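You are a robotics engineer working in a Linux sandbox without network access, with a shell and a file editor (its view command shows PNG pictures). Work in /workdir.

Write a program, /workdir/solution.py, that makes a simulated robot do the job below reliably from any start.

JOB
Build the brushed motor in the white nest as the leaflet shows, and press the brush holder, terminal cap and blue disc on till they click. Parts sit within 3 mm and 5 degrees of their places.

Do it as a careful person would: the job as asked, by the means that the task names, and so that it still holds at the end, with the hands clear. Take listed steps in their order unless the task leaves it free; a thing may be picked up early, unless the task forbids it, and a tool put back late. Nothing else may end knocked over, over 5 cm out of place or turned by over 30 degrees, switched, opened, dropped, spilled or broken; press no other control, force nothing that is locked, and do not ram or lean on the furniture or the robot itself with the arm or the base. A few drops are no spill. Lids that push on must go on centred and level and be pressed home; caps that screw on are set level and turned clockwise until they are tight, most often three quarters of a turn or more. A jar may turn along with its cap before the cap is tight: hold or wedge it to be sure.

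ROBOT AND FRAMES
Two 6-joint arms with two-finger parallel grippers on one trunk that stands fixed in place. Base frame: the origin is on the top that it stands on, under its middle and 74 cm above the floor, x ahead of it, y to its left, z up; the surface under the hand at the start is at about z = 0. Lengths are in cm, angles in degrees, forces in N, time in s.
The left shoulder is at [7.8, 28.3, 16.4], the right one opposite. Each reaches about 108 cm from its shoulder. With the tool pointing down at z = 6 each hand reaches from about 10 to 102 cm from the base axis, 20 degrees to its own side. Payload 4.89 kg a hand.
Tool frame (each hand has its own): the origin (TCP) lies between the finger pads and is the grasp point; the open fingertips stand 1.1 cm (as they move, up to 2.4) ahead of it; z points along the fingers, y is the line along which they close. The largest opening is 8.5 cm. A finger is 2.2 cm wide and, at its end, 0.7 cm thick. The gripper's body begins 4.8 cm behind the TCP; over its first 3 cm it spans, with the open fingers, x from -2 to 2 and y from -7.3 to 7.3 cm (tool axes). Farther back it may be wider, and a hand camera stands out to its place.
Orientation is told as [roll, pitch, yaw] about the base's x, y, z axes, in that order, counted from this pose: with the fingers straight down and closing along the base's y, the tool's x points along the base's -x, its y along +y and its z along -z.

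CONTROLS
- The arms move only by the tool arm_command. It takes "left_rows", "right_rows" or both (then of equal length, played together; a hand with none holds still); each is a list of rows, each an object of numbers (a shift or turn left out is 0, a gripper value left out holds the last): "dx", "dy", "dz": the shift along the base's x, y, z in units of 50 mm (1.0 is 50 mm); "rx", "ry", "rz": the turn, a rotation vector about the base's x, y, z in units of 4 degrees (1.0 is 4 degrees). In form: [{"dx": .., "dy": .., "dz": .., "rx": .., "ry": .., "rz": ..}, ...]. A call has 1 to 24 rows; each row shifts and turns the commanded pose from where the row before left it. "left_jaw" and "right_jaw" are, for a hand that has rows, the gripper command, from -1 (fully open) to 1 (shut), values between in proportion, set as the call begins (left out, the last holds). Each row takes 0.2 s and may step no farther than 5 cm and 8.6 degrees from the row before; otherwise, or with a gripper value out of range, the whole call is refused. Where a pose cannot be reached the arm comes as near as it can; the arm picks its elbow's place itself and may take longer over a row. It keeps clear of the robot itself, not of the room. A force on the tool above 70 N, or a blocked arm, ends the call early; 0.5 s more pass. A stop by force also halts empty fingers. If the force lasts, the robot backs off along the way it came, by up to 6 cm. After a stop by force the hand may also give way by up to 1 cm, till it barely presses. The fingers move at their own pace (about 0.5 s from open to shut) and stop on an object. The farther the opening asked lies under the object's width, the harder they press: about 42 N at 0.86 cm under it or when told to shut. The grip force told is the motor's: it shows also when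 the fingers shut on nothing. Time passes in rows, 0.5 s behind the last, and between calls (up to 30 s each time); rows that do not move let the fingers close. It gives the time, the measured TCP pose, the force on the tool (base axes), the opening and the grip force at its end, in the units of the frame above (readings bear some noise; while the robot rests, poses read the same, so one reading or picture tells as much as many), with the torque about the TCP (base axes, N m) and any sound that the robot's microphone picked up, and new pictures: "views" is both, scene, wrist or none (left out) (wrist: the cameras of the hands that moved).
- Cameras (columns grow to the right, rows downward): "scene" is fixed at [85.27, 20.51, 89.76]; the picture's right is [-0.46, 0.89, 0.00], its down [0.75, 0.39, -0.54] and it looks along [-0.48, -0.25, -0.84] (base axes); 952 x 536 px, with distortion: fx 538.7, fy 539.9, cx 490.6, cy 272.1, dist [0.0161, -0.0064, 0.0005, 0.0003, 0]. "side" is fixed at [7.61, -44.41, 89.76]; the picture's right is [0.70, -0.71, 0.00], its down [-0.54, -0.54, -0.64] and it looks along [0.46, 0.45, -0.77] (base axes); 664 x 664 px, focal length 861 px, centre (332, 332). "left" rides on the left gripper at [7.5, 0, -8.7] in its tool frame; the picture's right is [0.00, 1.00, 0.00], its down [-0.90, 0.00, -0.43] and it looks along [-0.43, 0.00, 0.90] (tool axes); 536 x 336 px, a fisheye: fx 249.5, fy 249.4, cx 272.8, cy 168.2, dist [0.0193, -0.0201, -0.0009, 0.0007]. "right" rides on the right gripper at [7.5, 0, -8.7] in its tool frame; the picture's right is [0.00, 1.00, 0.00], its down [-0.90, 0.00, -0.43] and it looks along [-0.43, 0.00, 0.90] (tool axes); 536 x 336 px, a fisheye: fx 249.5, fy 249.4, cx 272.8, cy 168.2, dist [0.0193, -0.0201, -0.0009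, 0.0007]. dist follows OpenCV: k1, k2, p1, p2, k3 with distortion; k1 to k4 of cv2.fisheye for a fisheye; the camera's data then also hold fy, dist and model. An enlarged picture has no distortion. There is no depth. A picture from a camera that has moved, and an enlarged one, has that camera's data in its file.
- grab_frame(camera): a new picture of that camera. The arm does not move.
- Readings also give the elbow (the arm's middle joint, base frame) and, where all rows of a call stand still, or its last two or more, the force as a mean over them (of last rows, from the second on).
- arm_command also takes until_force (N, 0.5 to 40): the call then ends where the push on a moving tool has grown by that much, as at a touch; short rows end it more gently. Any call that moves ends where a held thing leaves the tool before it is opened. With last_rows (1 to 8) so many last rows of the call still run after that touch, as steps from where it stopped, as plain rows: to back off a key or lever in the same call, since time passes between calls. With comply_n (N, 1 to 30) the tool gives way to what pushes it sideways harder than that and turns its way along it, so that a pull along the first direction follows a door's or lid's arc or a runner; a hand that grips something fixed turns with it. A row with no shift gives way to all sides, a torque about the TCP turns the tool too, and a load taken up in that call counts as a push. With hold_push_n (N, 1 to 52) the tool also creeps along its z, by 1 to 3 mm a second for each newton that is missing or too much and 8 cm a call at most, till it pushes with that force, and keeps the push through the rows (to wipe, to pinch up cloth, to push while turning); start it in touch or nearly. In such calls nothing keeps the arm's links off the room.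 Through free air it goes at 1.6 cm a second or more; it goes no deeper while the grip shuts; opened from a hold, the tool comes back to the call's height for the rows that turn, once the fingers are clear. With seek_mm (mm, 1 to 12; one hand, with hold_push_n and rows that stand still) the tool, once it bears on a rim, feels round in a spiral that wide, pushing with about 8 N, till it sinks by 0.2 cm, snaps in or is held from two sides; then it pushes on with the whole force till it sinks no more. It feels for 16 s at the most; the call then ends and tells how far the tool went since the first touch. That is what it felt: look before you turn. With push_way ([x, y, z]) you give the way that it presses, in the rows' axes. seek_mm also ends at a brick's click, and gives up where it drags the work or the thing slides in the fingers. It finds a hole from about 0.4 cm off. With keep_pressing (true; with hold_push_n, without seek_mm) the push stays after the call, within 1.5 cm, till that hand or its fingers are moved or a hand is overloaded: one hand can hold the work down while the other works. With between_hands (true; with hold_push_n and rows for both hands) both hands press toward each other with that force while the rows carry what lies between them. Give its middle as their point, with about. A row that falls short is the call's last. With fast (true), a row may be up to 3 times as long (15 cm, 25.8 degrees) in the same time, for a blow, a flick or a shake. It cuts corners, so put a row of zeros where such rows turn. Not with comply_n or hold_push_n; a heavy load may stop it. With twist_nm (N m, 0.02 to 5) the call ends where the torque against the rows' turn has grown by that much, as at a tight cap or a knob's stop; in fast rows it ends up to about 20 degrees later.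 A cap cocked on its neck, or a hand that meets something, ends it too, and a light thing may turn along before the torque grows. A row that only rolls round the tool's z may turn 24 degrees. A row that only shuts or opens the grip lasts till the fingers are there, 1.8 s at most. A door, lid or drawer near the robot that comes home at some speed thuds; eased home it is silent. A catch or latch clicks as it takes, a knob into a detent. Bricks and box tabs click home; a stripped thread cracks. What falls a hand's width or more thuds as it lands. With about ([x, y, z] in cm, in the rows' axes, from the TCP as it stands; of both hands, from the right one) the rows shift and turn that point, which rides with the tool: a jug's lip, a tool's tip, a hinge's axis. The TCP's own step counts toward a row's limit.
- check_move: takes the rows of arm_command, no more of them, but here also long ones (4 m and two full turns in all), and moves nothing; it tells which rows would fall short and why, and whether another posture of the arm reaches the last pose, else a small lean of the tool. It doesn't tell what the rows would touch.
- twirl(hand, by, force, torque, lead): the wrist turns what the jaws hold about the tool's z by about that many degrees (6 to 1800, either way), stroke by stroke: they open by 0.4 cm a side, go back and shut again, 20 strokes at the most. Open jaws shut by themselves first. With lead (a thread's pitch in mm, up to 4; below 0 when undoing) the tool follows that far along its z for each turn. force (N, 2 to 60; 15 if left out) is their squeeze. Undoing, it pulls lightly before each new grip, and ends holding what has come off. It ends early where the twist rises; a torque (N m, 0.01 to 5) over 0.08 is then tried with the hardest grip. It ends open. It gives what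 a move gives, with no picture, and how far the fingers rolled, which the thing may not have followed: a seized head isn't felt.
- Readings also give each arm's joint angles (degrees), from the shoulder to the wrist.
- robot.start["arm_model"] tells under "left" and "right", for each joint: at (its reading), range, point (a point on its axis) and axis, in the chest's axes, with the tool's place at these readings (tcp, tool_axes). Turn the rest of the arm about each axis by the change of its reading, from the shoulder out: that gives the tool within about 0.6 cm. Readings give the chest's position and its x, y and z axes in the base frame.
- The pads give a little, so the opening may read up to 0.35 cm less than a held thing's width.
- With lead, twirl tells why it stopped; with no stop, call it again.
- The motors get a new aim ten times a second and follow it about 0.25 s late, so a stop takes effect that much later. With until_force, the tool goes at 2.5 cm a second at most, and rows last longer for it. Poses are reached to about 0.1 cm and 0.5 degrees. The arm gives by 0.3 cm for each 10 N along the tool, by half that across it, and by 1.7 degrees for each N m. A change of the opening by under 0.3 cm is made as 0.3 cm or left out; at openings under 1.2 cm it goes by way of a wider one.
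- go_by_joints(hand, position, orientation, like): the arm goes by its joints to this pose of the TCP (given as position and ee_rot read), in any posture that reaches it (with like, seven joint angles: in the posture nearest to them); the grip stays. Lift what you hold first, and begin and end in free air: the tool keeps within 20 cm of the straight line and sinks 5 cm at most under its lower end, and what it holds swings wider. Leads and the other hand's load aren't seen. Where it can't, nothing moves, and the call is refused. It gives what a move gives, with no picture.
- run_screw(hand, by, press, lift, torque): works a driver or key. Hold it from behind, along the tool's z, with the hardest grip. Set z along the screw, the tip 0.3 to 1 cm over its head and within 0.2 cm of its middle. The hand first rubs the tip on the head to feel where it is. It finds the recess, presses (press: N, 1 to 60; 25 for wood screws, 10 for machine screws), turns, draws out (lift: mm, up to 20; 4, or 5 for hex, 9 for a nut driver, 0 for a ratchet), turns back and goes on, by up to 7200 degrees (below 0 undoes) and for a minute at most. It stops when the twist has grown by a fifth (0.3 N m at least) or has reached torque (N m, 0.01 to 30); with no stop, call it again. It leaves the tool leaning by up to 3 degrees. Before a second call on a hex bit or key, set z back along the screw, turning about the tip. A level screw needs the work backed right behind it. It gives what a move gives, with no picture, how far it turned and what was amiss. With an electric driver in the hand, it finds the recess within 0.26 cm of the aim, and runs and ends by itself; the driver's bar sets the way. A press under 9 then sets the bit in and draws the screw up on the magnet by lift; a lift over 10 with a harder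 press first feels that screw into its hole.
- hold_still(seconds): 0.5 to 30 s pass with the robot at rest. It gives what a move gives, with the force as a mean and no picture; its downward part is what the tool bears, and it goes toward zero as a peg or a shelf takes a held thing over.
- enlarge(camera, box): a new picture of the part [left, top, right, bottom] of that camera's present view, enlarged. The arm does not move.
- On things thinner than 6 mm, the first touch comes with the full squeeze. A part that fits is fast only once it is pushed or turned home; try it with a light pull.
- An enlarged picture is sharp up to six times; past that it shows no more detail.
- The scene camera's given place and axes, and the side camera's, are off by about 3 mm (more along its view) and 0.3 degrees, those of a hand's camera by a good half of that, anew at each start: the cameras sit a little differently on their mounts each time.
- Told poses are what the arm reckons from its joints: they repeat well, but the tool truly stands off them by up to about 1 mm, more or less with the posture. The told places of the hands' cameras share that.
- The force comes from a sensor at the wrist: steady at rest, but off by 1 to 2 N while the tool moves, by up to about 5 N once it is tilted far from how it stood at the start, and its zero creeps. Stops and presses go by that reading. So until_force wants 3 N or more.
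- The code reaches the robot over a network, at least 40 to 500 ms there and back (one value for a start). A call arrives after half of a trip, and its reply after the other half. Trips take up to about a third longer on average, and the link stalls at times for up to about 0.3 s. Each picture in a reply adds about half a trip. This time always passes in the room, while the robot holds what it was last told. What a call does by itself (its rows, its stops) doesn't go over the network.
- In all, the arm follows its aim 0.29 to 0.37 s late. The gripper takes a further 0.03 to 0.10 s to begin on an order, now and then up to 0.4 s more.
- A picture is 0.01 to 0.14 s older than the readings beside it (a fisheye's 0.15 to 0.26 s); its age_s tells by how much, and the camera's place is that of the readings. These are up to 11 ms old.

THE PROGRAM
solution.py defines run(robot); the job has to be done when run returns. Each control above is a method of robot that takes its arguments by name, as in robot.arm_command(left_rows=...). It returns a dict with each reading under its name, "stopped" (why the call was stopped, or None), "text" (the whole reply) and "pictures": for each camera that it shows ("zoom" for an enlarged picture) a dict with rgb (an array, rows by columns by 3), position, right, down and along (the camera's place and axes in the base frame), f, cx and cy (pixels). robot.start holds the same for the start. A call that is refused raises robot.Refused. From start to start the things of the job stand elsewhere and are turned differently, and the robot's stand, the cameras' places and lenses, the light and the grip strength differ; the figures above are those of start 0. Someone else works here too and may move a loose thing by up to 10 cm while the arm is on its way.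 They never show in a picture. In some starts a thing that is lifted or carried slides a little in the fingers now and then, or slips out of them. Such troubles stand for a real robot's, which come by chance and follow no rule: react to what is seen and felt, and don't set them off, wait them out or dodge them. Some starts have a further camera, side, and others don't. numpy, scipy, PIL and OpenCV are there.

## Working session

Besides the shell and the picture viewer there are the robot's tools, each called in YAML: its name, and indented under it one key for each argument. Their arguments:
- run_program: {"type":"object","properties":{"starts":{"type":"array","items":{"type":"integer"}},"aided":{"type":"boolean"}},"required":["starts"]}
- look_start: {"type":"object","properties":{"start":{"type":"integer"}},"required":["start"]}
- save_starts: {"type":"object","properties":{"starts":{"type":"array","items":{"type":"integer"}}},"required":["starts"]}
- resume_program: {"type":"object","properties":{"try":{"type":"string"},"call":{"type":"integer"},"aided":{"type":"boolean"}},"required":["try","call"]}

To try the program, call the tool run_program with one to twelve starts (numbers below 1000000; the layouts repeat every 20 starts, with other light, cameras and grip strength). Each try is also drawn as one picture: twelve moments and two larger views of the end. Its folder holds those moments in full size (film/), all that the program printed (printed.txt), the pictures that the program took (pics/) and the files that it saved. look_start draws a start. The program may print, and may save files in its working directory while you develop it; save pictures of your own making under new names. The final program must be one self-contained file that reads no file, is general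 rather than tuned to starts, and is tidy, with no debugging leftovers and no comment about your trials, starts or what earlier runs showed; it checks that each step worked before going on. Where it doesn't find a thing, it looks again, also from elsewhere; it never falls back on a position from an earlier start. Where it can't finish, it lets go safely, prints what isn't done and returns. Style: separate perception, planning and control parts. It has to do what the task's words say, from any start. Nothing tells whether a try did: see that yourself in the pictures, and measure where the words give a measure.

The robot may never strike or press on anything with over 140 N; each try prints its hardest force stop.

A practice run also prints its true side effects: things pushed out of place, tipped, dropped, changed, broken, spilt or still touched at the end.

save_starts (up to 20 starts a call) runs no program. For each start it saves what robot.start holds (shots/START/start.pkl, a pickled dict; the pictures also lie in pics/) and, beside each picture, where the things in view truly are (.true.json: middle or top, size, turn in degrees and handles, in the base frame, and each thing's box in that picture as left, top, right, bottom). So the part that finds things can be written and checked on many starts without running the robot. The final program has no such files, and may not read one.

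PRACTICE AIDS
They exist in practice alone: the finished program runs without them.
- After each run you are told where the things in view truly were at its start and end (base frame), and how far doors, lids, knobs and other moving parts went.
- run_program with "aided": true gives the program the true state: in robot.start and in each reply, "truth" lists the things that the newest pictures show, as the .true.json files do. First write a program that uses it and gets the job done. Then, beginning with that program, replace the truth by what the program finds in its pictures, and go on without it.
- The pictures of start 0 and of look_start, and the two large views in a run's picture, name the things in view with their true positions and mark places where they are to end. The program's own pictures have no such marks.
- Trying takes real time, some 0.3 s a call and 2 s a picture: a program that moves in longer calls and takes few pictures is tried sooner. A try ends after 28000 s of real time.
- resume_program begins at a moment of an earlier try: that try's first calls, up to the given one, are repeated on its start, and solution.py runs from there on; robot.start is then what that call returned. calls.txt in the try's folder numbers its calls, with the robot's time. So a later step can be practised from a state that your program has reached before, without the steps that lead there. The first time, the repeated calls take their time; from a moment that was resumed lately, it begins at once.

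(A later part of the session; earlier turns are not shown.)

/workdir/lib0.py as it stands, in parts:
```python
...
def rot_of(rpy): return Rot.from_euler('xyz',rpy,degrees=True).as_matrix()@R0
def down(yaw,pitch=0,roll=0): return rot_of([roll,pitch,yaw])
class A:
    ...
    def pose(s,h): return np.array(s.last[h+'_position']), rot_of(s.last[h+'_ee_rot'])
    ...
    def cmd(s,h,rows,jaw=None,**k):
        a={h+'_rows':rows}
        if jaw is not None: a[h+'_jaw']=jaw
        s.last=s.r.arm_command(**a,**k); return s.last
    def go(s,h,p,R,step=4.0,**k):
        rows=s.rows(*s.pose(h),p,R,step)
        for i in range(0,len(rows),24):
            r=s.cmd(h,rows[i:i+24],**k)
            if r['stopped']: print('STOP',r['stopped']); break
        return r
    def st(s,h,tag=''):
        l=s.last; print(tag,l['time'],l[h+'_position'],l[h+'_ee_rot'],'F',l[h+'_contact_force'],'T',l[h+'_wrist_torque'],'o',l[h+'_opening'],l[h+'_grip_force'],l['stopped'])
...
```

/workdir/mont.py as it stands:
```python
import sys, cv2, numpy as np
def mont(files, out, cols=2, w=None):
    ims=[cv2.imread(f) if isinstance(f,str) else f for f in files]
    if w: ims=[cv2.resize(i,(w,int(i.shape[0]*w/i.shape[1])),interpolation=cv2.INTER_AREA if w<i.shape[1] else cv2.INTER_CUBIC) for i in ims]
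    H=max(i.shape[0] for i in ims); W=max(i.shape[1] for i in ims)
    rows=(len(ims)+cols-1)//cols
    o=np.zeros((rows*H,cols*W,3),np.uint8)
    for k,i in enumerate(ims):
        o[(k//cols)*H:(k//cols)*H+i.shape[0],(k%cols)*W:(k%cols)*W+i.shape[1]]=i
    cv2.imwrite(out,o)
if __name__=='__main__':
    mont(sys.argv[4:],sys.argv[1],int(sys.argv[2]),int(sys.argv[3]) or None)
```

run_program:
  starts: [0]
  aided: true

```text
start 0: the program ran to its end; ended at 24 s after 36 calls; force stops 0; side effects: none; picture: runs/003_start0/film.png
truly, at the start (base frame, cm): large motor can middle [35.1, 8.8, 3.0], turned 99.0 degrees; flux sleeve middle [32.1, 18.2, 1.6], turned -115.0 degrees; ferrite magnet ring middle [27.8, 10.4, 1.8], turned -4.0 degrees; large wound rotor middle [37.0, -14.0, 6.3], turned -90.0 degrees; brush holder middle [42.7, -0.4, 0.8], turned 31.0 degrees; terminal cap middle [24.7, -12.1, 0.8], turned 26.0 degrees; speed sensor disc middle [31.2, -11.8, 0.7], turned 100.0 degrees; parts bin middle [65.5, 48.0, 3.0], turned -93.0 degrees; leaflet middle [57.8, 7.1, 13.3], turned -88.0 degrees; parts bin middle [65.5, -48.0, 3.0], turned -87.0 degrees
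truly, at the end (base frame, cm): large motor can middle [35.1, 8.8, 3.0], turned 99.0 degrees; flux sleeve middle [32.1, 18.2, 1.6], turned -115.0 degrees; ferrite magnet ring middle [27.8, 10.4, 1.8], turned -4.0 degrees; large wound rotor middle [37.0, -14.0, 6.3], turned -90.0 degrees; brush holder middle [42.7, -0.4, 0.8], turned 31.0 degrees; terminal cap middle [24.7, -12.1, 0.8], turned 26.0 degrees; speed sensor disc middle [31.2, -11.8, 0.7], turned 100.0 degrees; leaflet middle [57.8, 7.1, 13.3], turned -88.0 degrees; parts bin middle [65.5, 48.0, 3.0], turned -93.0 degrees
 -0.05, 0.01] o 8.53 0.1 None
-0.5 16.9 [32.17, -2.0, 13.92] [0.0, -0.1, 0.3] F [-0.2, 0.4, 0.2] T [-0.07, -0.04, 0.01] o 6.4 0.0 None
0 18.0 [32.16, -2.0, 13.91] [0.0, -0.1, 0.3] F [-0.3, 0.5, 0.2] T [-0.08, -0.04, 0.01] o 4.2 0.1 None
0.3 19.1 [32.17, -2.0, 13.91] [0.0, -0.1, 0.3] F [-0.4, 0.9, 0.2] T [-0.13, -0.07, 0.01] o 3.0 0.1 None
0.6 20.2 [32.17, -2.0, 13.91] [0.0, -0.1, 0.3] F [-0.3, 0.5, -0.1] T [-0.08, -0.05, 0.0] o 1.72 0.1 None
0.8 21.2 [32.17, -2.0, 13.9] [0.0, -0.1, 0.3] F [-0.2, 0.7, 0.2] T [-0.1, -0.03, 0.0] o 0.84 0.2 None
0.9 22.5 [32.17, -2.0, 13.97] [0.0, -0.1, 0.3] F [-0.1, 0.1, 0.2] T [-0.01, -0.02, 0.02] o 0.4 0.1 None
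1 23.4 [32.17, -2.0, 13.96] [0.0, -0.1, 0.3] F [-0.3, 0.6, 0.3] T [-0.09, -0.05, 0.02] o 0.0 33.7 None
right hand would fall short: row 1 (row 1: the arm would meet the other arm; short by 11.3 cm and 0.0 degrees; no clear posture reaches the last pose from here)
{'stopped': None, 'text': "right hand would fall short: row 1 (row 1: the arm would meet the robot's body; short by 5.9 cm and 0.0 degrees; no clear posture reaches the last pose from here)", 'right hand would fall short': "row 1 (row 1: the arm would meet the robot's body; short by 5.9 cm and 0.0 degrees; no clear posture reaches the last pose from here)", 'truth': [{'name': 'large motor can', 'centre': [35.1, 8.8, 3.0], 'size': [4.2, 4.2, 6.0], 'yaw': 99.0, 'tilt': 0, 'foot_top_z': [0.0, 6.0]}, {'name': 'flux sleeve', 'centre': [32.1, 18.2, 1.6], 'size': [4.7, 4.7, 3.2], 'yaw': -115.0, 'tilt': 0, 'foot_top_z': [0.0, 3.2]}, {'name': 'ferrite magnet ring', 'centre': [27.8, 10.4, 1.8], 'size': [3.8, 3.8, 3.6], 'yaw': -4.0, 'tilt': 0, 'foot_top_z': [0.0, 3.6]}, {'name': 'large wound rotor', 'centre': [37.0, -14.0, 6.3], 'size': [2.8, 2.8, 11.4], 'yaw': -90.0, 'tilt': 0, 'foot_top_z': [0.6, 12.0]}, {'name': 'brush holder', 'centre': [42.7, -0.4, 0.8], 'size': [4.2, 4.2, 1.5], 'yaw': 31.0, 'tilt': 0, 'foot_top_z': [0.0, 1.5]}, {'name': 'terminal cap', 'centre': [24.7, -12.1, 0.8], 'size': [4.2, 4.2, 1.5], 'yaw': 26.0, 'tilt': 0, 'foot_top_z': [0.0, 1.5]}, {'name': 'speed sensor disc', 'centre': [31.2, -11.8, 0.7], 'size': [2.9, 2.9, 1.3], 'yaw': 100.0, 'tilt': 0, 'foot_top_z': [0.0, 1.3]}, {'name': 'leaflet', 'centre': [57.8, 7.1, 13.3], 'size': [42.0, 19.3, 26.5], 'yaw': -88.0, 'tilt': 0, 'foot_top_z': [0.0, 26.5]}, {'name': 'parts bin', 'centre': [65.5, 48.0, 3.0], 'size': [20.0, 12.0, 6.0], 'yaw': -93.0, 'tilt':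 0, 'foot_top_z': [0.0, 6.0]}], 'pictures': {}}
```

```bash
cd /workdir; cut -c1-420 runs/003_start0/printed.txt | head -48; ls runs/003_start0/pics | grep png | tr '\n' ' '
```

```text
 1.7 [44.96, -19.97, 36.0] [0.0, -0.1, -0.1] F [0.2, -0.2, 0.0] T [0.04, 0.01, 0.01] o 8.53 0.0 None
 3.8 [31.96, 1.04, 35.94] [-0.2, -0.1, -0.1] F [0.1, -0.2, 0.2] T [0.03, 0.01, 0.01] o 8.53 0.0 None
time: 3.8
left_position: [63.14, 35.83, 27.61]
left_ee_rot: [0.0, -0.1, 0.1]
left_contact_force: [-0.3, 0.0, -0.1]
left_wrist_torque: [0.0, -0.04, 0.0]
left_opening: 8.53
left_grip_force: 0.1
left_joint angles: [-7.3, 9.7, 0.0, 89.8, 99.6, 90.0, -7.3]
left_elbow: [13.21, 42.2, 58.3]
right_position: [31.96, 1.04, 35.94]
right_ee_rot: [-0.2, -0.1, -0.1]
right_contact_force: [0.1, -0.2, 0.2]
right_wrist_torque: [0.03, 0.01, 0.01]
right_opening: 8.53
right_grip_force: 0.0
right_joint angles: [43.5, -0.9, 0.0, 89.0, 88.0, 90.2, 43.6]
right_elbow: [5.03, -42.0, 58.91]
right joints allow a turn about the tool's z of: [130.0, -210.0]
chest position: [-0.02, 0.01, 16.41]
chest axes: [[1.0, 0.0, 0.0], [0.0, 1.0, 0.0], [0.0, 0.0, 1.0]]
 4.7 [32.12, 1.0, 36.05] [0.0, 0.0, -0.1] F [-0.5, -0.7, 0.2] T [0.09, -0.09, 0.01] o 8.53 0.0 None
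taken dict_keys(['stopped', 'text', 'taken', 'truth', 'pictures'])
0.50 times; it has an f, cx and cy of its own {'position': array([24.56,  1.01, 44.84]), 'right': array([1.7e-03, 1.0e+00, 5.0e-04]), 'down': array([ 0.903 , -0.0018,  0.4295]), 'along': array([ 4.295e-01, -3.000e-04, -9.030e-01]), 'f': 125.0, 'cx': 267.8, 'cy': 267.8, 'age_s': 0.212, 'rgb': (536, 536, 3)}
1.73 times; it has an f, cx and cy of its own {'position': array([24.56,  1.01, 44.84]), 'right': array([1.8e-03, 1.0e+00, 5.0e-04]), 'down': array([ 0.903 , -0.0019,  0.4295]), 'along': array([ 4.295e-01, -3.000e-04, -9.030e-01]), 'f': 432.5, 'cx': 279.7, 'cy': 268.3, 'age_s': 0.203, 'rgb': (536, 536, 3)}
1.13 times; it has an f, cx and cy of its own {'position': array([24.56,  1.  , 44.84]), 'right': array([1.8e-03, 1.0e+00, 5.0e-04]), 'down': array([ 0.903 , -0.0019,  0.4295]), 'along': array([ 4.295e-01, -4.000e-04, -9.030e-01]), 'f': 281.5, 'cx': 603.6, 'cy': 603.6, 'age_s': 0.203, 'rgb': (536, 536, 3)}
1.62 times; it has an f, cx and cy of its own {'position': array([24.56,  1.  , 44.84]), 'right': array([1.8e-03, 1.0e+00, 5.0e-04]), 'down': array([ 0.903 , -0.0019,  0.4296]), 'along': array([ 4.296e-01, -4.000e-04, -9.030e-01]), 'f': 403.8, 'cx': -225.4, 'cy': 322.6, 'age_s': 0.193, 'rgb': (536, 536, 3)}
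 7.1 [37.94, -0.04, 14.06] [0.1, -29.8, 0.1] F [0.1, 0.1, -0.2] T [0.03, -0.09, 0.04] o 8.53 0.1 None
 9.4 [32.0, -1.96, 13.94] [0.0, -0.2, 0.3] F [-0.3, 0.6, 0.2] T [-0.08, -0.04, 0.01] o 8.53 0.0 None
small 10.5 [32.02, -1.95, 13.94] [0.0, -0.1, 0.3] F [-0.2, 0.6, 0.1] T [-0.07, -0.04, 0.01] o 8.53 0.0 None
small 11.3 [32.17, -2.0, 13.92] [0.0, -0.1, 0.3] F [-0.2, 0.5, 0.4] T [-0.07, -0.03, 0.01] o 8.53 0.0 None
small 12.2 [32.16, -1.99, 13.92] [0.0, -0.1, 0.3] F [-0.3, 0.8, 0.3] T [-0.11, -0.04, 0.01] o 8.53 0.1 None
zero 13.1 [32.16, -1.99, 13.92] [0.0, -0.1, 0.3] F [-0.3, 0.6, 0.3] T [-0.08, -0.04, 0.03] o 8.53 0.0 None
zero 14.0 [32.16, -1.99, 13.92] [0.0, -0.1, 0.3] F [-0.5, 0.6, 0.2] T [-0.09, -0.07, 0.01] o 8.53 0.1 None
zero 14.9 [32.16, -1.99, 13.92] [0.0, -0.1, 0.3] F [-0.1, 0.4, 0.1] T [-0.06, -0.01, 0.01] o 8.53 0.1 None
-1 15.8 [32.16, -1.99, 13.92] [0.0, -0.1, 0.3] F [-0.3, 0.7, 0.2] T [-0.11, -0.05, 0.01] o 8.53 0.1 None
-0.5 16.9 [32.17, -2.0, 13.92] [0.0, -0.1, 0.3] F [-0.2, 0.4, 0.2] T [-0.07, -0.04, 0.01] o 6.4 0.0 None
0 18.0 [32.16, -2.0, 13.91] [0.0, -0.1, 0.3] F [-0.3, 0.5, 0.2] T [-0.08, -0.04, 0.01] o 4.2 0.1 None
0.3 19.1 [32.17, -2.0, 13.91] [0.0, -0.1, 0.3] F [-0.4, 0.9, 0.2] T [-0.13, -0.07, 0.01] o 3.0 0.1 None
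0.6 20.2 [32.17, -2.0, 13.91] [0.0, -0.1, 0.3] F [-0.3, 0.5, -0.1] T [-0.08, -0.05, 0.0] o 1.72 0.1 None
0.8 21.2 [32.17, -2.0, 13.9] [0.0, -0.1, 0.3] F [-0.2, 0.7, 0.2] T [-0.1, -0.03, 0.0] o 0.84 0.2 None
0.9 22.5 [32.17, -2.0, 13.97] [0.0, -0.1, 0.3] F [-0.1, 0.1, 0.2] T [-0.01, -0.02, 0.02] o 0.4 0.1 None
1 23.4 [32.17, -2.0, 13.96] [0.0, -0.1, 0.3] F [-0.3, 0.6, 0.3] T [-0.09, -0.05, 0.02] o 0.0 33.7 None
right hand would fall short: row 1 (row 1: the arm would meet the other arm; short by 11.3 cm and 0.0 degrees; no clear posture reaches the last pose from here)
{'stopped': None, 'text': "right hand would fall short: row 1 (row 1: the arm would meet the robot's body; short by 5.9 cm and 0.0 degrees; no clear posture reaches the last pose from here)", 'right hand would fall short': "row 1 (row 1: the arm would meet the robot's body; short by 5.9 cm and 0.0 degrees; no clear posture reaches the last pose from here)", 'truth': [{'name': 'large motor can', 'centre': [35.1, 8.8, 
000_left.png 000_right.png 000_scene.png 000_side.png 004_right.png 005_zoom.png 006_zoom.png 007_zoom.png 009_zoom.png 011_right.png 012_zoom.png 013_zoom.png 014_zoom.png 015_zoom.png 016_zoom.png 017_zoom.png 019_right.png 020_zoom.png 038_right.png 
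```

View /workdir/runs/003_start0/film.png

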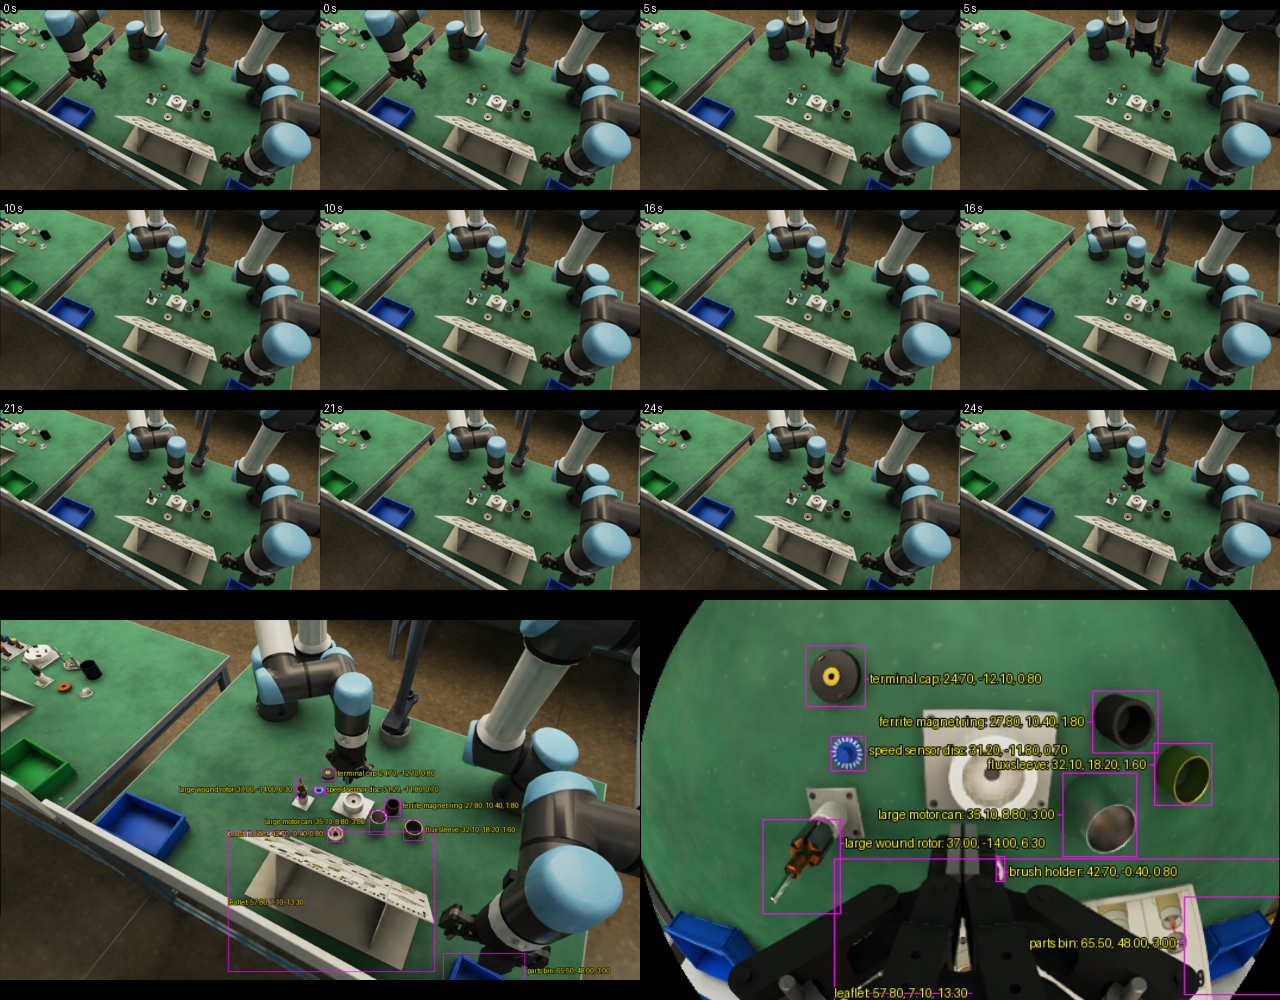

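```bash
cd /workdir; P=runs/003_start0/pics; python3 mont.py /tmp/m1.png 3 0 $P/004_right.png $P/005_zoom.png $P/006_zoom.png $P/011_right.png $P/012_zoom.png $P/013_zoom.png;  python3 mont.py /tmp/m2.png 3 0 $P/01[4-7]_zoom.png $P/019_right.png $P/020_zoom.png; cat $P/01[4-7]_zoom.json
```

```text
{"position": [27.0, -0.04, 17.93], "right": [-0.0027, 1.0, 0.0028], "down": [0.5677, -0.0008, 0.8232], "along": [0.8232, 0.0038, -0.5677], "f": 765.6, "cx": 550.7, "cy": 662.6, "age_s": 0.192}{"position": [27.0, -0.04, 17.93], "right": [-0.0028, 1.0, 0.0028], "down": [0.5677, -0.0007, 0.8233], "along": [0.8233, 0.0039, -0.5677], "f": 867.9, "cx": 552.7, "cy": 373.2, "age_s": 0.215}{"position": [27.0, -0.04, 17.92], "right": [-0.0028, 1.0, 0.0028], "down": [0.5677, -0.0007, 0.8233], "along": [0.8233, 0.0039, -0.5677], "f": 806.1, "cx": 46.9, "cy": 673.1, "age_s": 0.205}{"position": [26.99, -0.04, 17.92], "right": [-0.0029, 1.0, 0.0028], "down": [0.5677, -0.0007, 0.8233], "along": [0.8233, 0.0039, -0.5677], "f": 903.3, "cx": 47.3, "cy": 374.2, "age_s": 0.196}
```

View /tmp/m1.png

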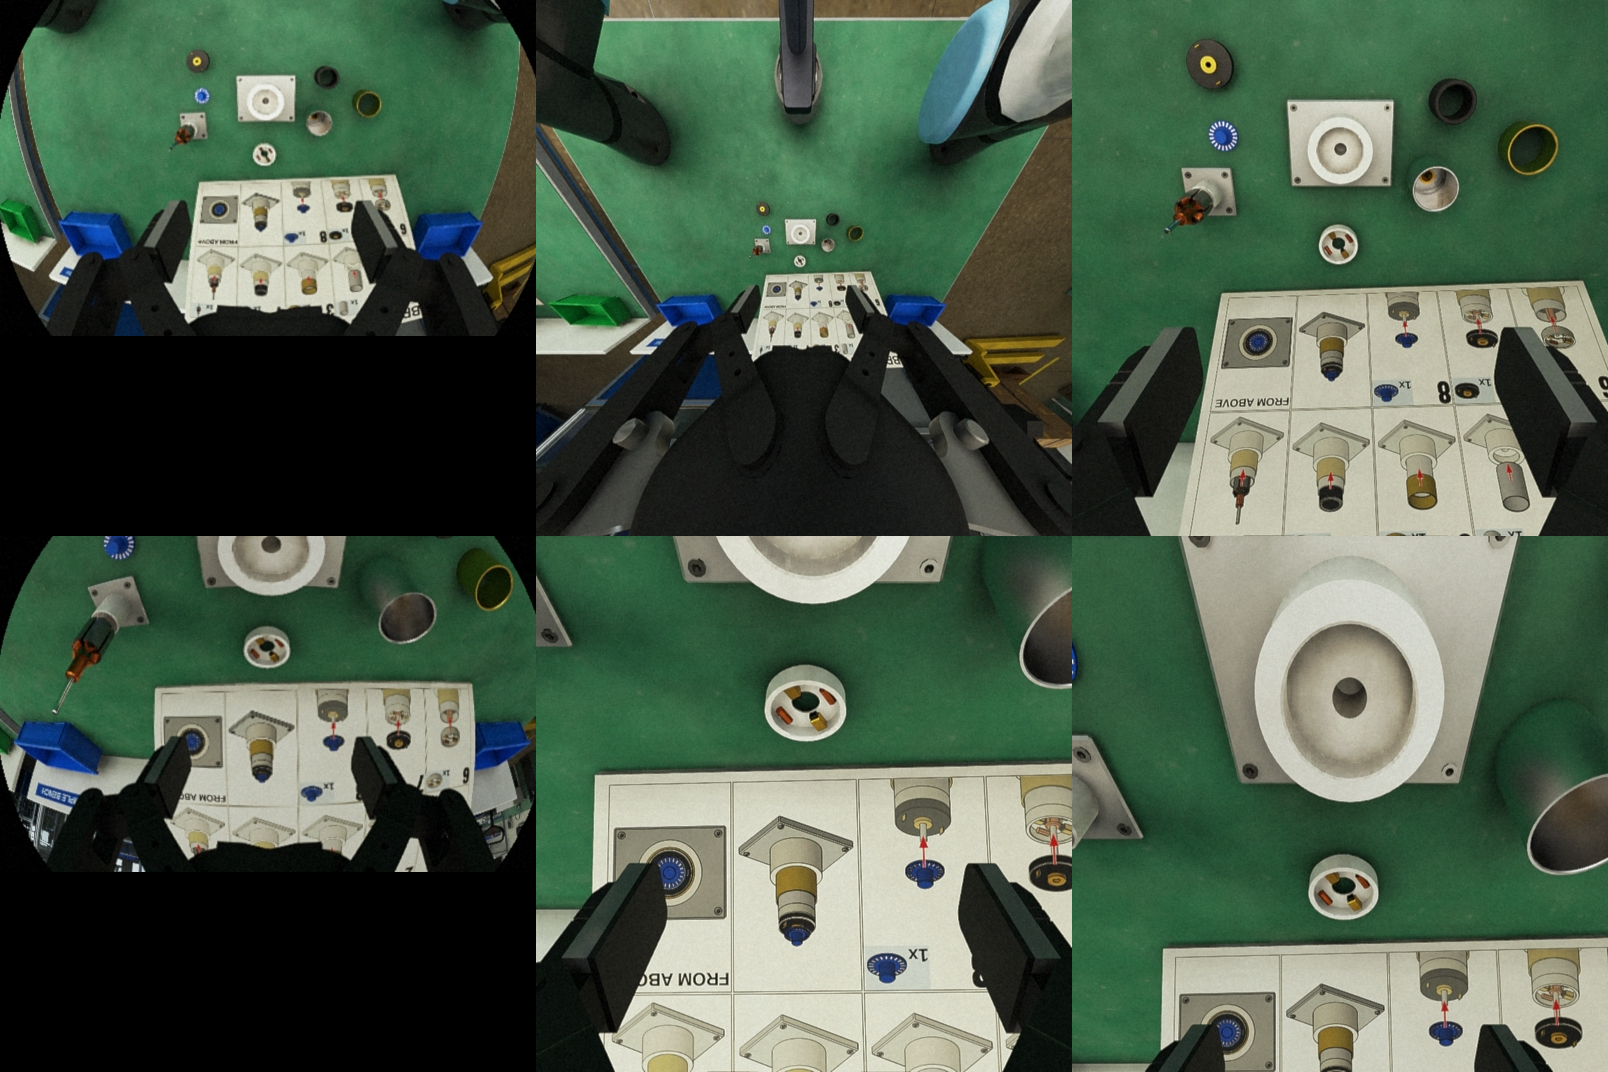

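View /tmp/m2.png

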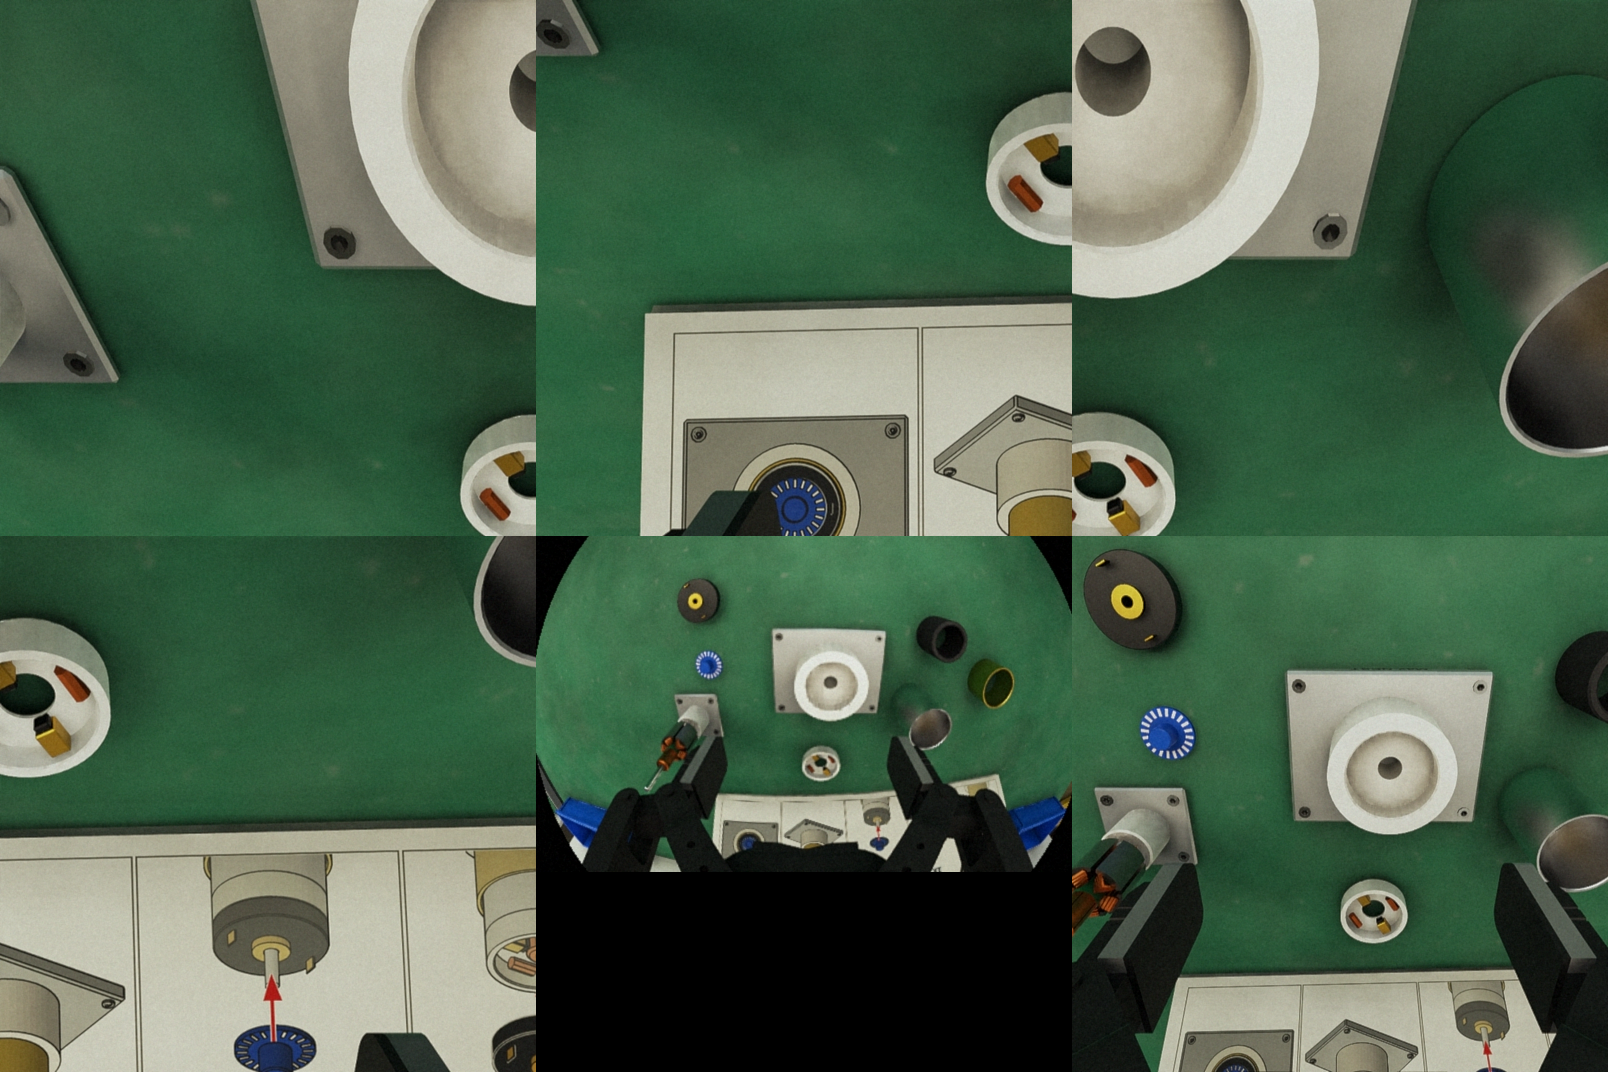

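```bash
cd /workdir; cat >> lib0.py <<'E'
def cam_now(a,h):
    s=a.r.start; p=s['pictures'][h]
    P0=np.array(s[h+'_position']); Rt0=rot_of(s[h+'_ee_rot'])
    Rc=np.array([p['right'],p['down'],p['along']]).T
    P,R=a.pose(h)
    return P+R@Rt0.T@(p['position']-P0), R@Rt0.T@Rc, p
def zoom_at(a,h,c,rad):
    pos,Rc,p=cam_now(a,h)
    v=Rc.T@(np.array(c)-pos)
    if v[2]<=0: return None
    u=v[:2]/v[2]; w=rad/v[2]*np.sqrt(1+u@u)
    def fish(u):
        r=np.hypot(*u)+1e-9; t=np.arctan(r); k=p['dist']; td=t*(1+k[0]*t**2+k[1]*t**4+k[2]*t**6+k[3]*t**8)
        return np.array([p['cx']+p['f']*td*u[0]/r,p['cy']+p['fy']*td*u[1]/r])
    m=fish(u)
    if not(10<m[0]<526 and 10<m[1]<326): return None
    l,r_,t,b=fish(u-[w,0])[0],fish(u+[w,0])[0],fish(u-[0,w])[1],fish(u+[0,w])[1]
    try: r=a.r.enlarge(camera=h,box=[float(l),float(t),float(r_),float(b)])
    except a.r.Refused as e:
        print('refused',e,[l,t,r_,b]); return None
    return r['pictures']['zoom']
E
cat lib0.py > solution.py; cat >> solution.py <<'E'
def run(robot):
    a=A(robot); h='right'; D=[]
    T={t['name']:t for t in robot.start['truth']}
    objs={'nest':([32,0,3],5.5),'can':([35.1,8.8,4],4),'sleeve':([32.1,18.2,2],3.4),'magnet':([27.8,10.4,2],3),'rotor':([37,-14,7],6),'brush':([42.7,-.4,1],2.7),'cap':([24.7,-12.1,1],2.7),'disc':([31.2,-11.8,.7],2)}
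    a.go(h,[45,-20,36],down(0)); a.go(h,[32,0,30],down(0))
    def shots(names,tag):
        a.cmd(h,[{}])
        for n in names:
            z=zoom_at(a,h,*objs[n])
            if z is not None: D.append(dict(name=n,tag=tag,pic=z,pose=a.pose(h),joints=a.last[h+'_joint angles']))
        a.st(h,tag); print([l for l in a.last['text'].split('\n') if 'allow' in l])
    L=['nest','can','sleeve','magnet','brush']; Rr=['nest','rotor','brush','cap','disc']
    for i,(p,yaw,pit,n) in enumerate([([32,10,12],0,0,L),([34,9,12],-70,0,L),([30,9,12],70,0,L),([31,6,14],150,0,L),([30,-9,16],150,0,Rr),([31,-9,16],70,0,Rr),([31,-9,16],-70,0,Rr),([29,-10,16],0,0,Rr),([24,-10,13],0,-35,Rr),([24,8,12],0,-35,L)]):
        if i in (4,):a.go(h,a.pose(h)[0]+[0,0,3],a.pose(h)[1])
        r=a.go(h,p,down(yaw,pit)); shots(n,i)
    a.go(h,[30,8,16],down(0,-35))
    a.go(h,[42,14,12],down(0,-35))
    for c in [[51,23,4.5],[51,15,4.5],[51,7,4.5]]:
        z=zoom_at(a,h,c,5); D.append(dict(name='leaf',tag=0,pic=z))
    a.go(h,[42,-5,15],down(0,-25))
    for c in [[51.5,-9,4.5],[51.5,-1,4.5]]:
        z=zoom_at(a,h,c,4.5); D.append(dict(name='leaf',tag=0,pic=z))
    pickle.dump(D,open('geo.pkl','wb'))
E
```

```text
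(no output)
```

run_program:
  starts: [0]

```text
start 0: the program crashed; ended at 0 s after 0 calls; force stops 0; side effects: none; picture: runs/004_start0/film.png
truly, at the start (base frame, cm): large motor can middle [35.1, 8.8, 3.0], turned 99.0 degrees; flux sleeve middle [32.1, 18.2, 1.6], turned -115.0 degrees; ferrite magnet ring middle [27.8, 10.4, 1.8], turned -4.0 degrees; large wound rotor middle [37.0, -14.0, 6.3], turned -90.0 degrees; brush holder middle [42.7, -0.4, 0.8], turned 31.0 degrees; terminal cap middle [24.7, -12.1, 0.8], turned 26.0 degrees; speed sensor disc middle [31.2, -11.8, 0.7], turned 100.0 degrees; parts bin middle [65.5, 48.0, 3.0], turned -93.0 degrees; leaflet middle [57.8, 7.1, 13.3], turned -88.0 degrees; parts bin middle [65.5, -48.0, 3.0], turned -87.0 degrees
truly, at the end (base frame, cm): large motor can middle [35.1, 8.8, 3.0], turned 99.0 degrees; flux sleeve middle [32.1, 18.2, 1.6], turned -115.0 degrees; ferrite magnet ring middle [27.8, 10.4, 1.8], turned -4.0 degrees; large wound rotor middle [37.0, -14.0, 6.3], turned -90.0 degrees; brush holder middle [42.7, -0.4, 0.8], turned 31.0 degrees; terminal cap middle [24.7, -12.1, 0.8], turned 26.0 degrees; speed sensor disc middle [31.2, -11.8, 0.7], turned 100.0 degrees; parts bin middle [65.5, 48.0, 3.0], turned -93.0 degrees; leaflet middle [57.8, 7.1, 13.3], turned -88.0 degrees; parts bin middle [65.5, -48.0, 3.0], turned -87.0 degrees
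Traceback (most recent call last):
  File "solution.py", line 50, in run
    T={t['name']:t for t in robot.start['truth']}
                            ~~~~~~~~~~~^^^^^^^^^
KeyError: 'truth'
```

run_program:
  starts: [0]
  aided: true

```text
start 0: the program ran to its end; ended at 49 s after 80 calls; force stops 0; side effects: none; picture: runs/005_start0/film.png
truly, at the start (base frame, cm): large motor can middle [35.1, 8.8, 3.0], turned 99.0 degrees; flux sleeve middle [32.1, 18.2, 1.6], turned -115.0 degrees; ferrite magnet ring middle [27.8, 10.4, 1.8], turned -4.0 degrees; large wound rotor middle [37.0, -14.0, 6.3], turned -90.0 degrees; brush holder middle [42.7, -0.4, 0.8], turned 31.0 degrees; terminal cap middle [24.7, -12.1, 0.8], turned 26.0 degrees; speed sensor disc middle [31.2, -11.8, 0.7], turned 100.0 degrees; parts bin middle [65.5, 48.0, 3.0], turned -93.0 degrees; leaflet middle [57.8, 7.1, 13.3], turned -88.0 degrees; parts bin middle [65.5, -48.0, 3.0], turned -87.0 degrees
truly, at the end (base frame, cm): large motor can middle [35.1, 8.8, 3.0], turned 99.0 degrees; flux sleeve middle [32.1, 18.2, 1.6], turned -115.0 degrees; ferrite magnet ring middle [27.8, 10.4, 1.8], turned -4.0 degrees; large wound rotor middle [37.0, -14.0, 6.3], turned -90.0 degrees; brush holder middle [42.7, -0.4, 0.8], turned 31.0 degrees; terminal cap middle [24.7, -12.1, 0.8], turned 26.0 degrees; speed sensor disc middle [31.2, -11.8, 0.7], turned 100.0 degrees; leaflet middle [57.8, 7.1, 13.3], turned -88.0 degrees; parts bin middle [65.5, 48.0, 3.0], turned -93.0 degrees
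0 6.5 [32.03, 10.03, 12.0] [0.2, 0.3, -0.1] F [-0.1, 0.2, 0.5] T [-0.03, -0.03, 0.02] o 8.53 0.1 None
["right joints allow a turn about the tool's z of: [120.0, -220.0]"]
refused -6.296552964440252 is not a number from 0 to 336 [np.float64(236.73504909151464), np.float64(-6.296552964440252), np.float64(344.9442116242769), np.float64(84.2940631145488)]
1 10.4 [34.01, 8.98, 12.02] [0.0, 0.1, -69.7] F [-0.9, 0.6, 0.1] T [-0.09, -0.12, 0.01] o 8.53 0.0 None
["right joints allow a turn about the tool's z of: [50.0, -290.0]"]
refused -10.887729722052484 is not a number from 0 to 336 [np.float64(125.66249739394999), np.float64(-10.887729722052484), np.float64(292.7515633804748), np.float64(145.4494019247861)]
2 16.0 [30.06, 9.02, 12.06] [0.1, -0.2, 69.8] F [0.3, -0.3, 0.1] T [0.04, 0.05, 0.01] o 8.53 0.1 None
["right joints allow a turn about the tool's z of: [190.0, -150.0]"]
3 20.2 [31.03, 6.06, 13.98] [0.0, -0.2, 150.0] F [-0.8, 0.0, 0.5] T [0.0, -0.11, 0.0] o 8.53 0.1 None
["right joints allow a turn about the tool's z of: [270.0, -70.0]"]
refused -25.785246514811035 is not a number from 0 to 336 [np.float64(187.3937660056126), np.float64(-25.785246514811035), np.float64(378.15412539565403), np.float64(141.80316302868007)]
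4 23.8 [30.05, -8.99, 16.0] [0.2, 0.1, 150.0] F [0.1, 0.0, 0.2] T [-0.01, 0.01, 0.0] o 8.53 0.1 None
["right joints allow a turn about the tool's z of: [290.0, -60.0]"]
5 28.0 [31.04, -9.0, 15.99] [-0.2, 0.1, 70.3] F [-0.4, 0.3, 0.5] T [-0.07, -0.08, 0.01] o 8.53 0.1 None
["right joints allow a turn about the tool's z of: [210.0, -140.0]"]
refused -4.370271508219133 is not a number from 0 to 336 [np.float64(244.66526549690593), np.float64(-4.370271508219133), np.float64(386.3314042991619), np.float64(122.76192340239936)]
6 33.6 [31.04, -9.01, 15.99] [0.0, 0.0, -70.2] F [-0.2, -0.1, 0.5] T [0.01, -0.04, 0.0] o 8.53 0.1 None
["right joints allow a turn about the tool's z of: [70.0, -280.0]"]
7 37.4 [28.97, -9.98, 15.98] [0.0, -0.3, -0.2] F [0.7, 0.4, 0.2] T [-0.04, 0.1, 0.0] o 8.53 0.0 None
["right joints allow a turn about the tool's z of: [140.0, -210.0]"]
8 40.5 [24.08, -9.98, 12.97] [-0.3, -34.6, 0.4] F [0.4, 0.9, -0.1] T [-0.05, -0.04, -0.02] o 8.53 0.0 None
["right joints allow a turn about the tool's z of: [120.0, -220.0]"]
9 43.5 [23.97, 7.98, 12.04] [-0.3, -35.1, 0.3] F [-0.2, 0.7, 0.2] T [-0.04, -0.08, -0.01] o 8.53 0.1 None
["right joints allow a turn about the tool's z of: [110.0, -240.0]"]
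```

```bash
cd /workdir; cat > /tmp/a.py <<'E'
import pickle,sys; sys.path.insert(0,'/workdir')
from mont import mont
D=pickle.load(open('runs/005_start0/geo.pkl','rb'))
print([(d['name'],d['tag'],d['pic']['f']) for d in D if d['pic']])
mont([d['pic']['rgb'][::-1,::-1,::-1].copy() for d in D if d['name']=='leaf' and d['pic']],'/tmp/m1.png',3)
mont([d['pic']['rgb'][:,:,::-1].copy() for d in D if d['name'] in('can','rotor')],'/tmp/m2.png',4,450)
E
python3 /tmp/a.py
```

```text
[('nest', 0, 742.2), ('can', 0, 1271.5), ('sleeve', 0, 1410.5), ('magnet', 0, 1533.4), ('brush', 0, 1999.6), ('nest', 1, 973.1), ('can', 1, 1221.2), ('magnet', 1, 1488.7), ('brush', 1, 1999.6), ('can', 2, 1181.6), ('sleeve', 2, 1776.6), ('magnet', 2, 1776.6), ('brush', 2, 1245.1), ('nest', 3, 820.4), ('can', 3, 1183.0), ('sleeve', 3, 1650.1), ('magnet', 3, 1999.6), ('nest', 4, 1031.1), ('brush', 4, 1452.7), ('cap', 4, 1999.6), ('disc', 4, 1999.6), ('nest', 5, 1221.2), ('rotor', 5, 657.5), ('brush', 5, 1999.6), ('cap', 5, 1961.1), ('disc', 5, 1999.6), ('rotor', 6, 888.3), ('brush', 6, 1669.0), ('cap', 6, 1999.6), ('disc', 6, 1999.6), ('nest', 7, 1011.6), ('rotor', 7, 897.7), ('brush', 7, 1999.6), ('cap', 7, 1999.6), ('disc', 7, 1999.6), ('nest', 8, 946.9), ('rotor', 8, 1053.5), ('brush', 8, 1999.6), ('cap', 8, 1549.8), ('disc', 8, 1999.6), ('nest', 9, 966.6), ('can', 9, 1634.2), ('sleeve', 9, 1593.4), ('magnet', 9, 1644.8), ('brush', 9, 1999.6), ('leaf', 0, 1054.5), ('leaf', 0, 1187.1), ('leaf', 0, 1096.5), ('leaf', 0, 1436.3), ('leaf', 0, 1442.4)]
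```

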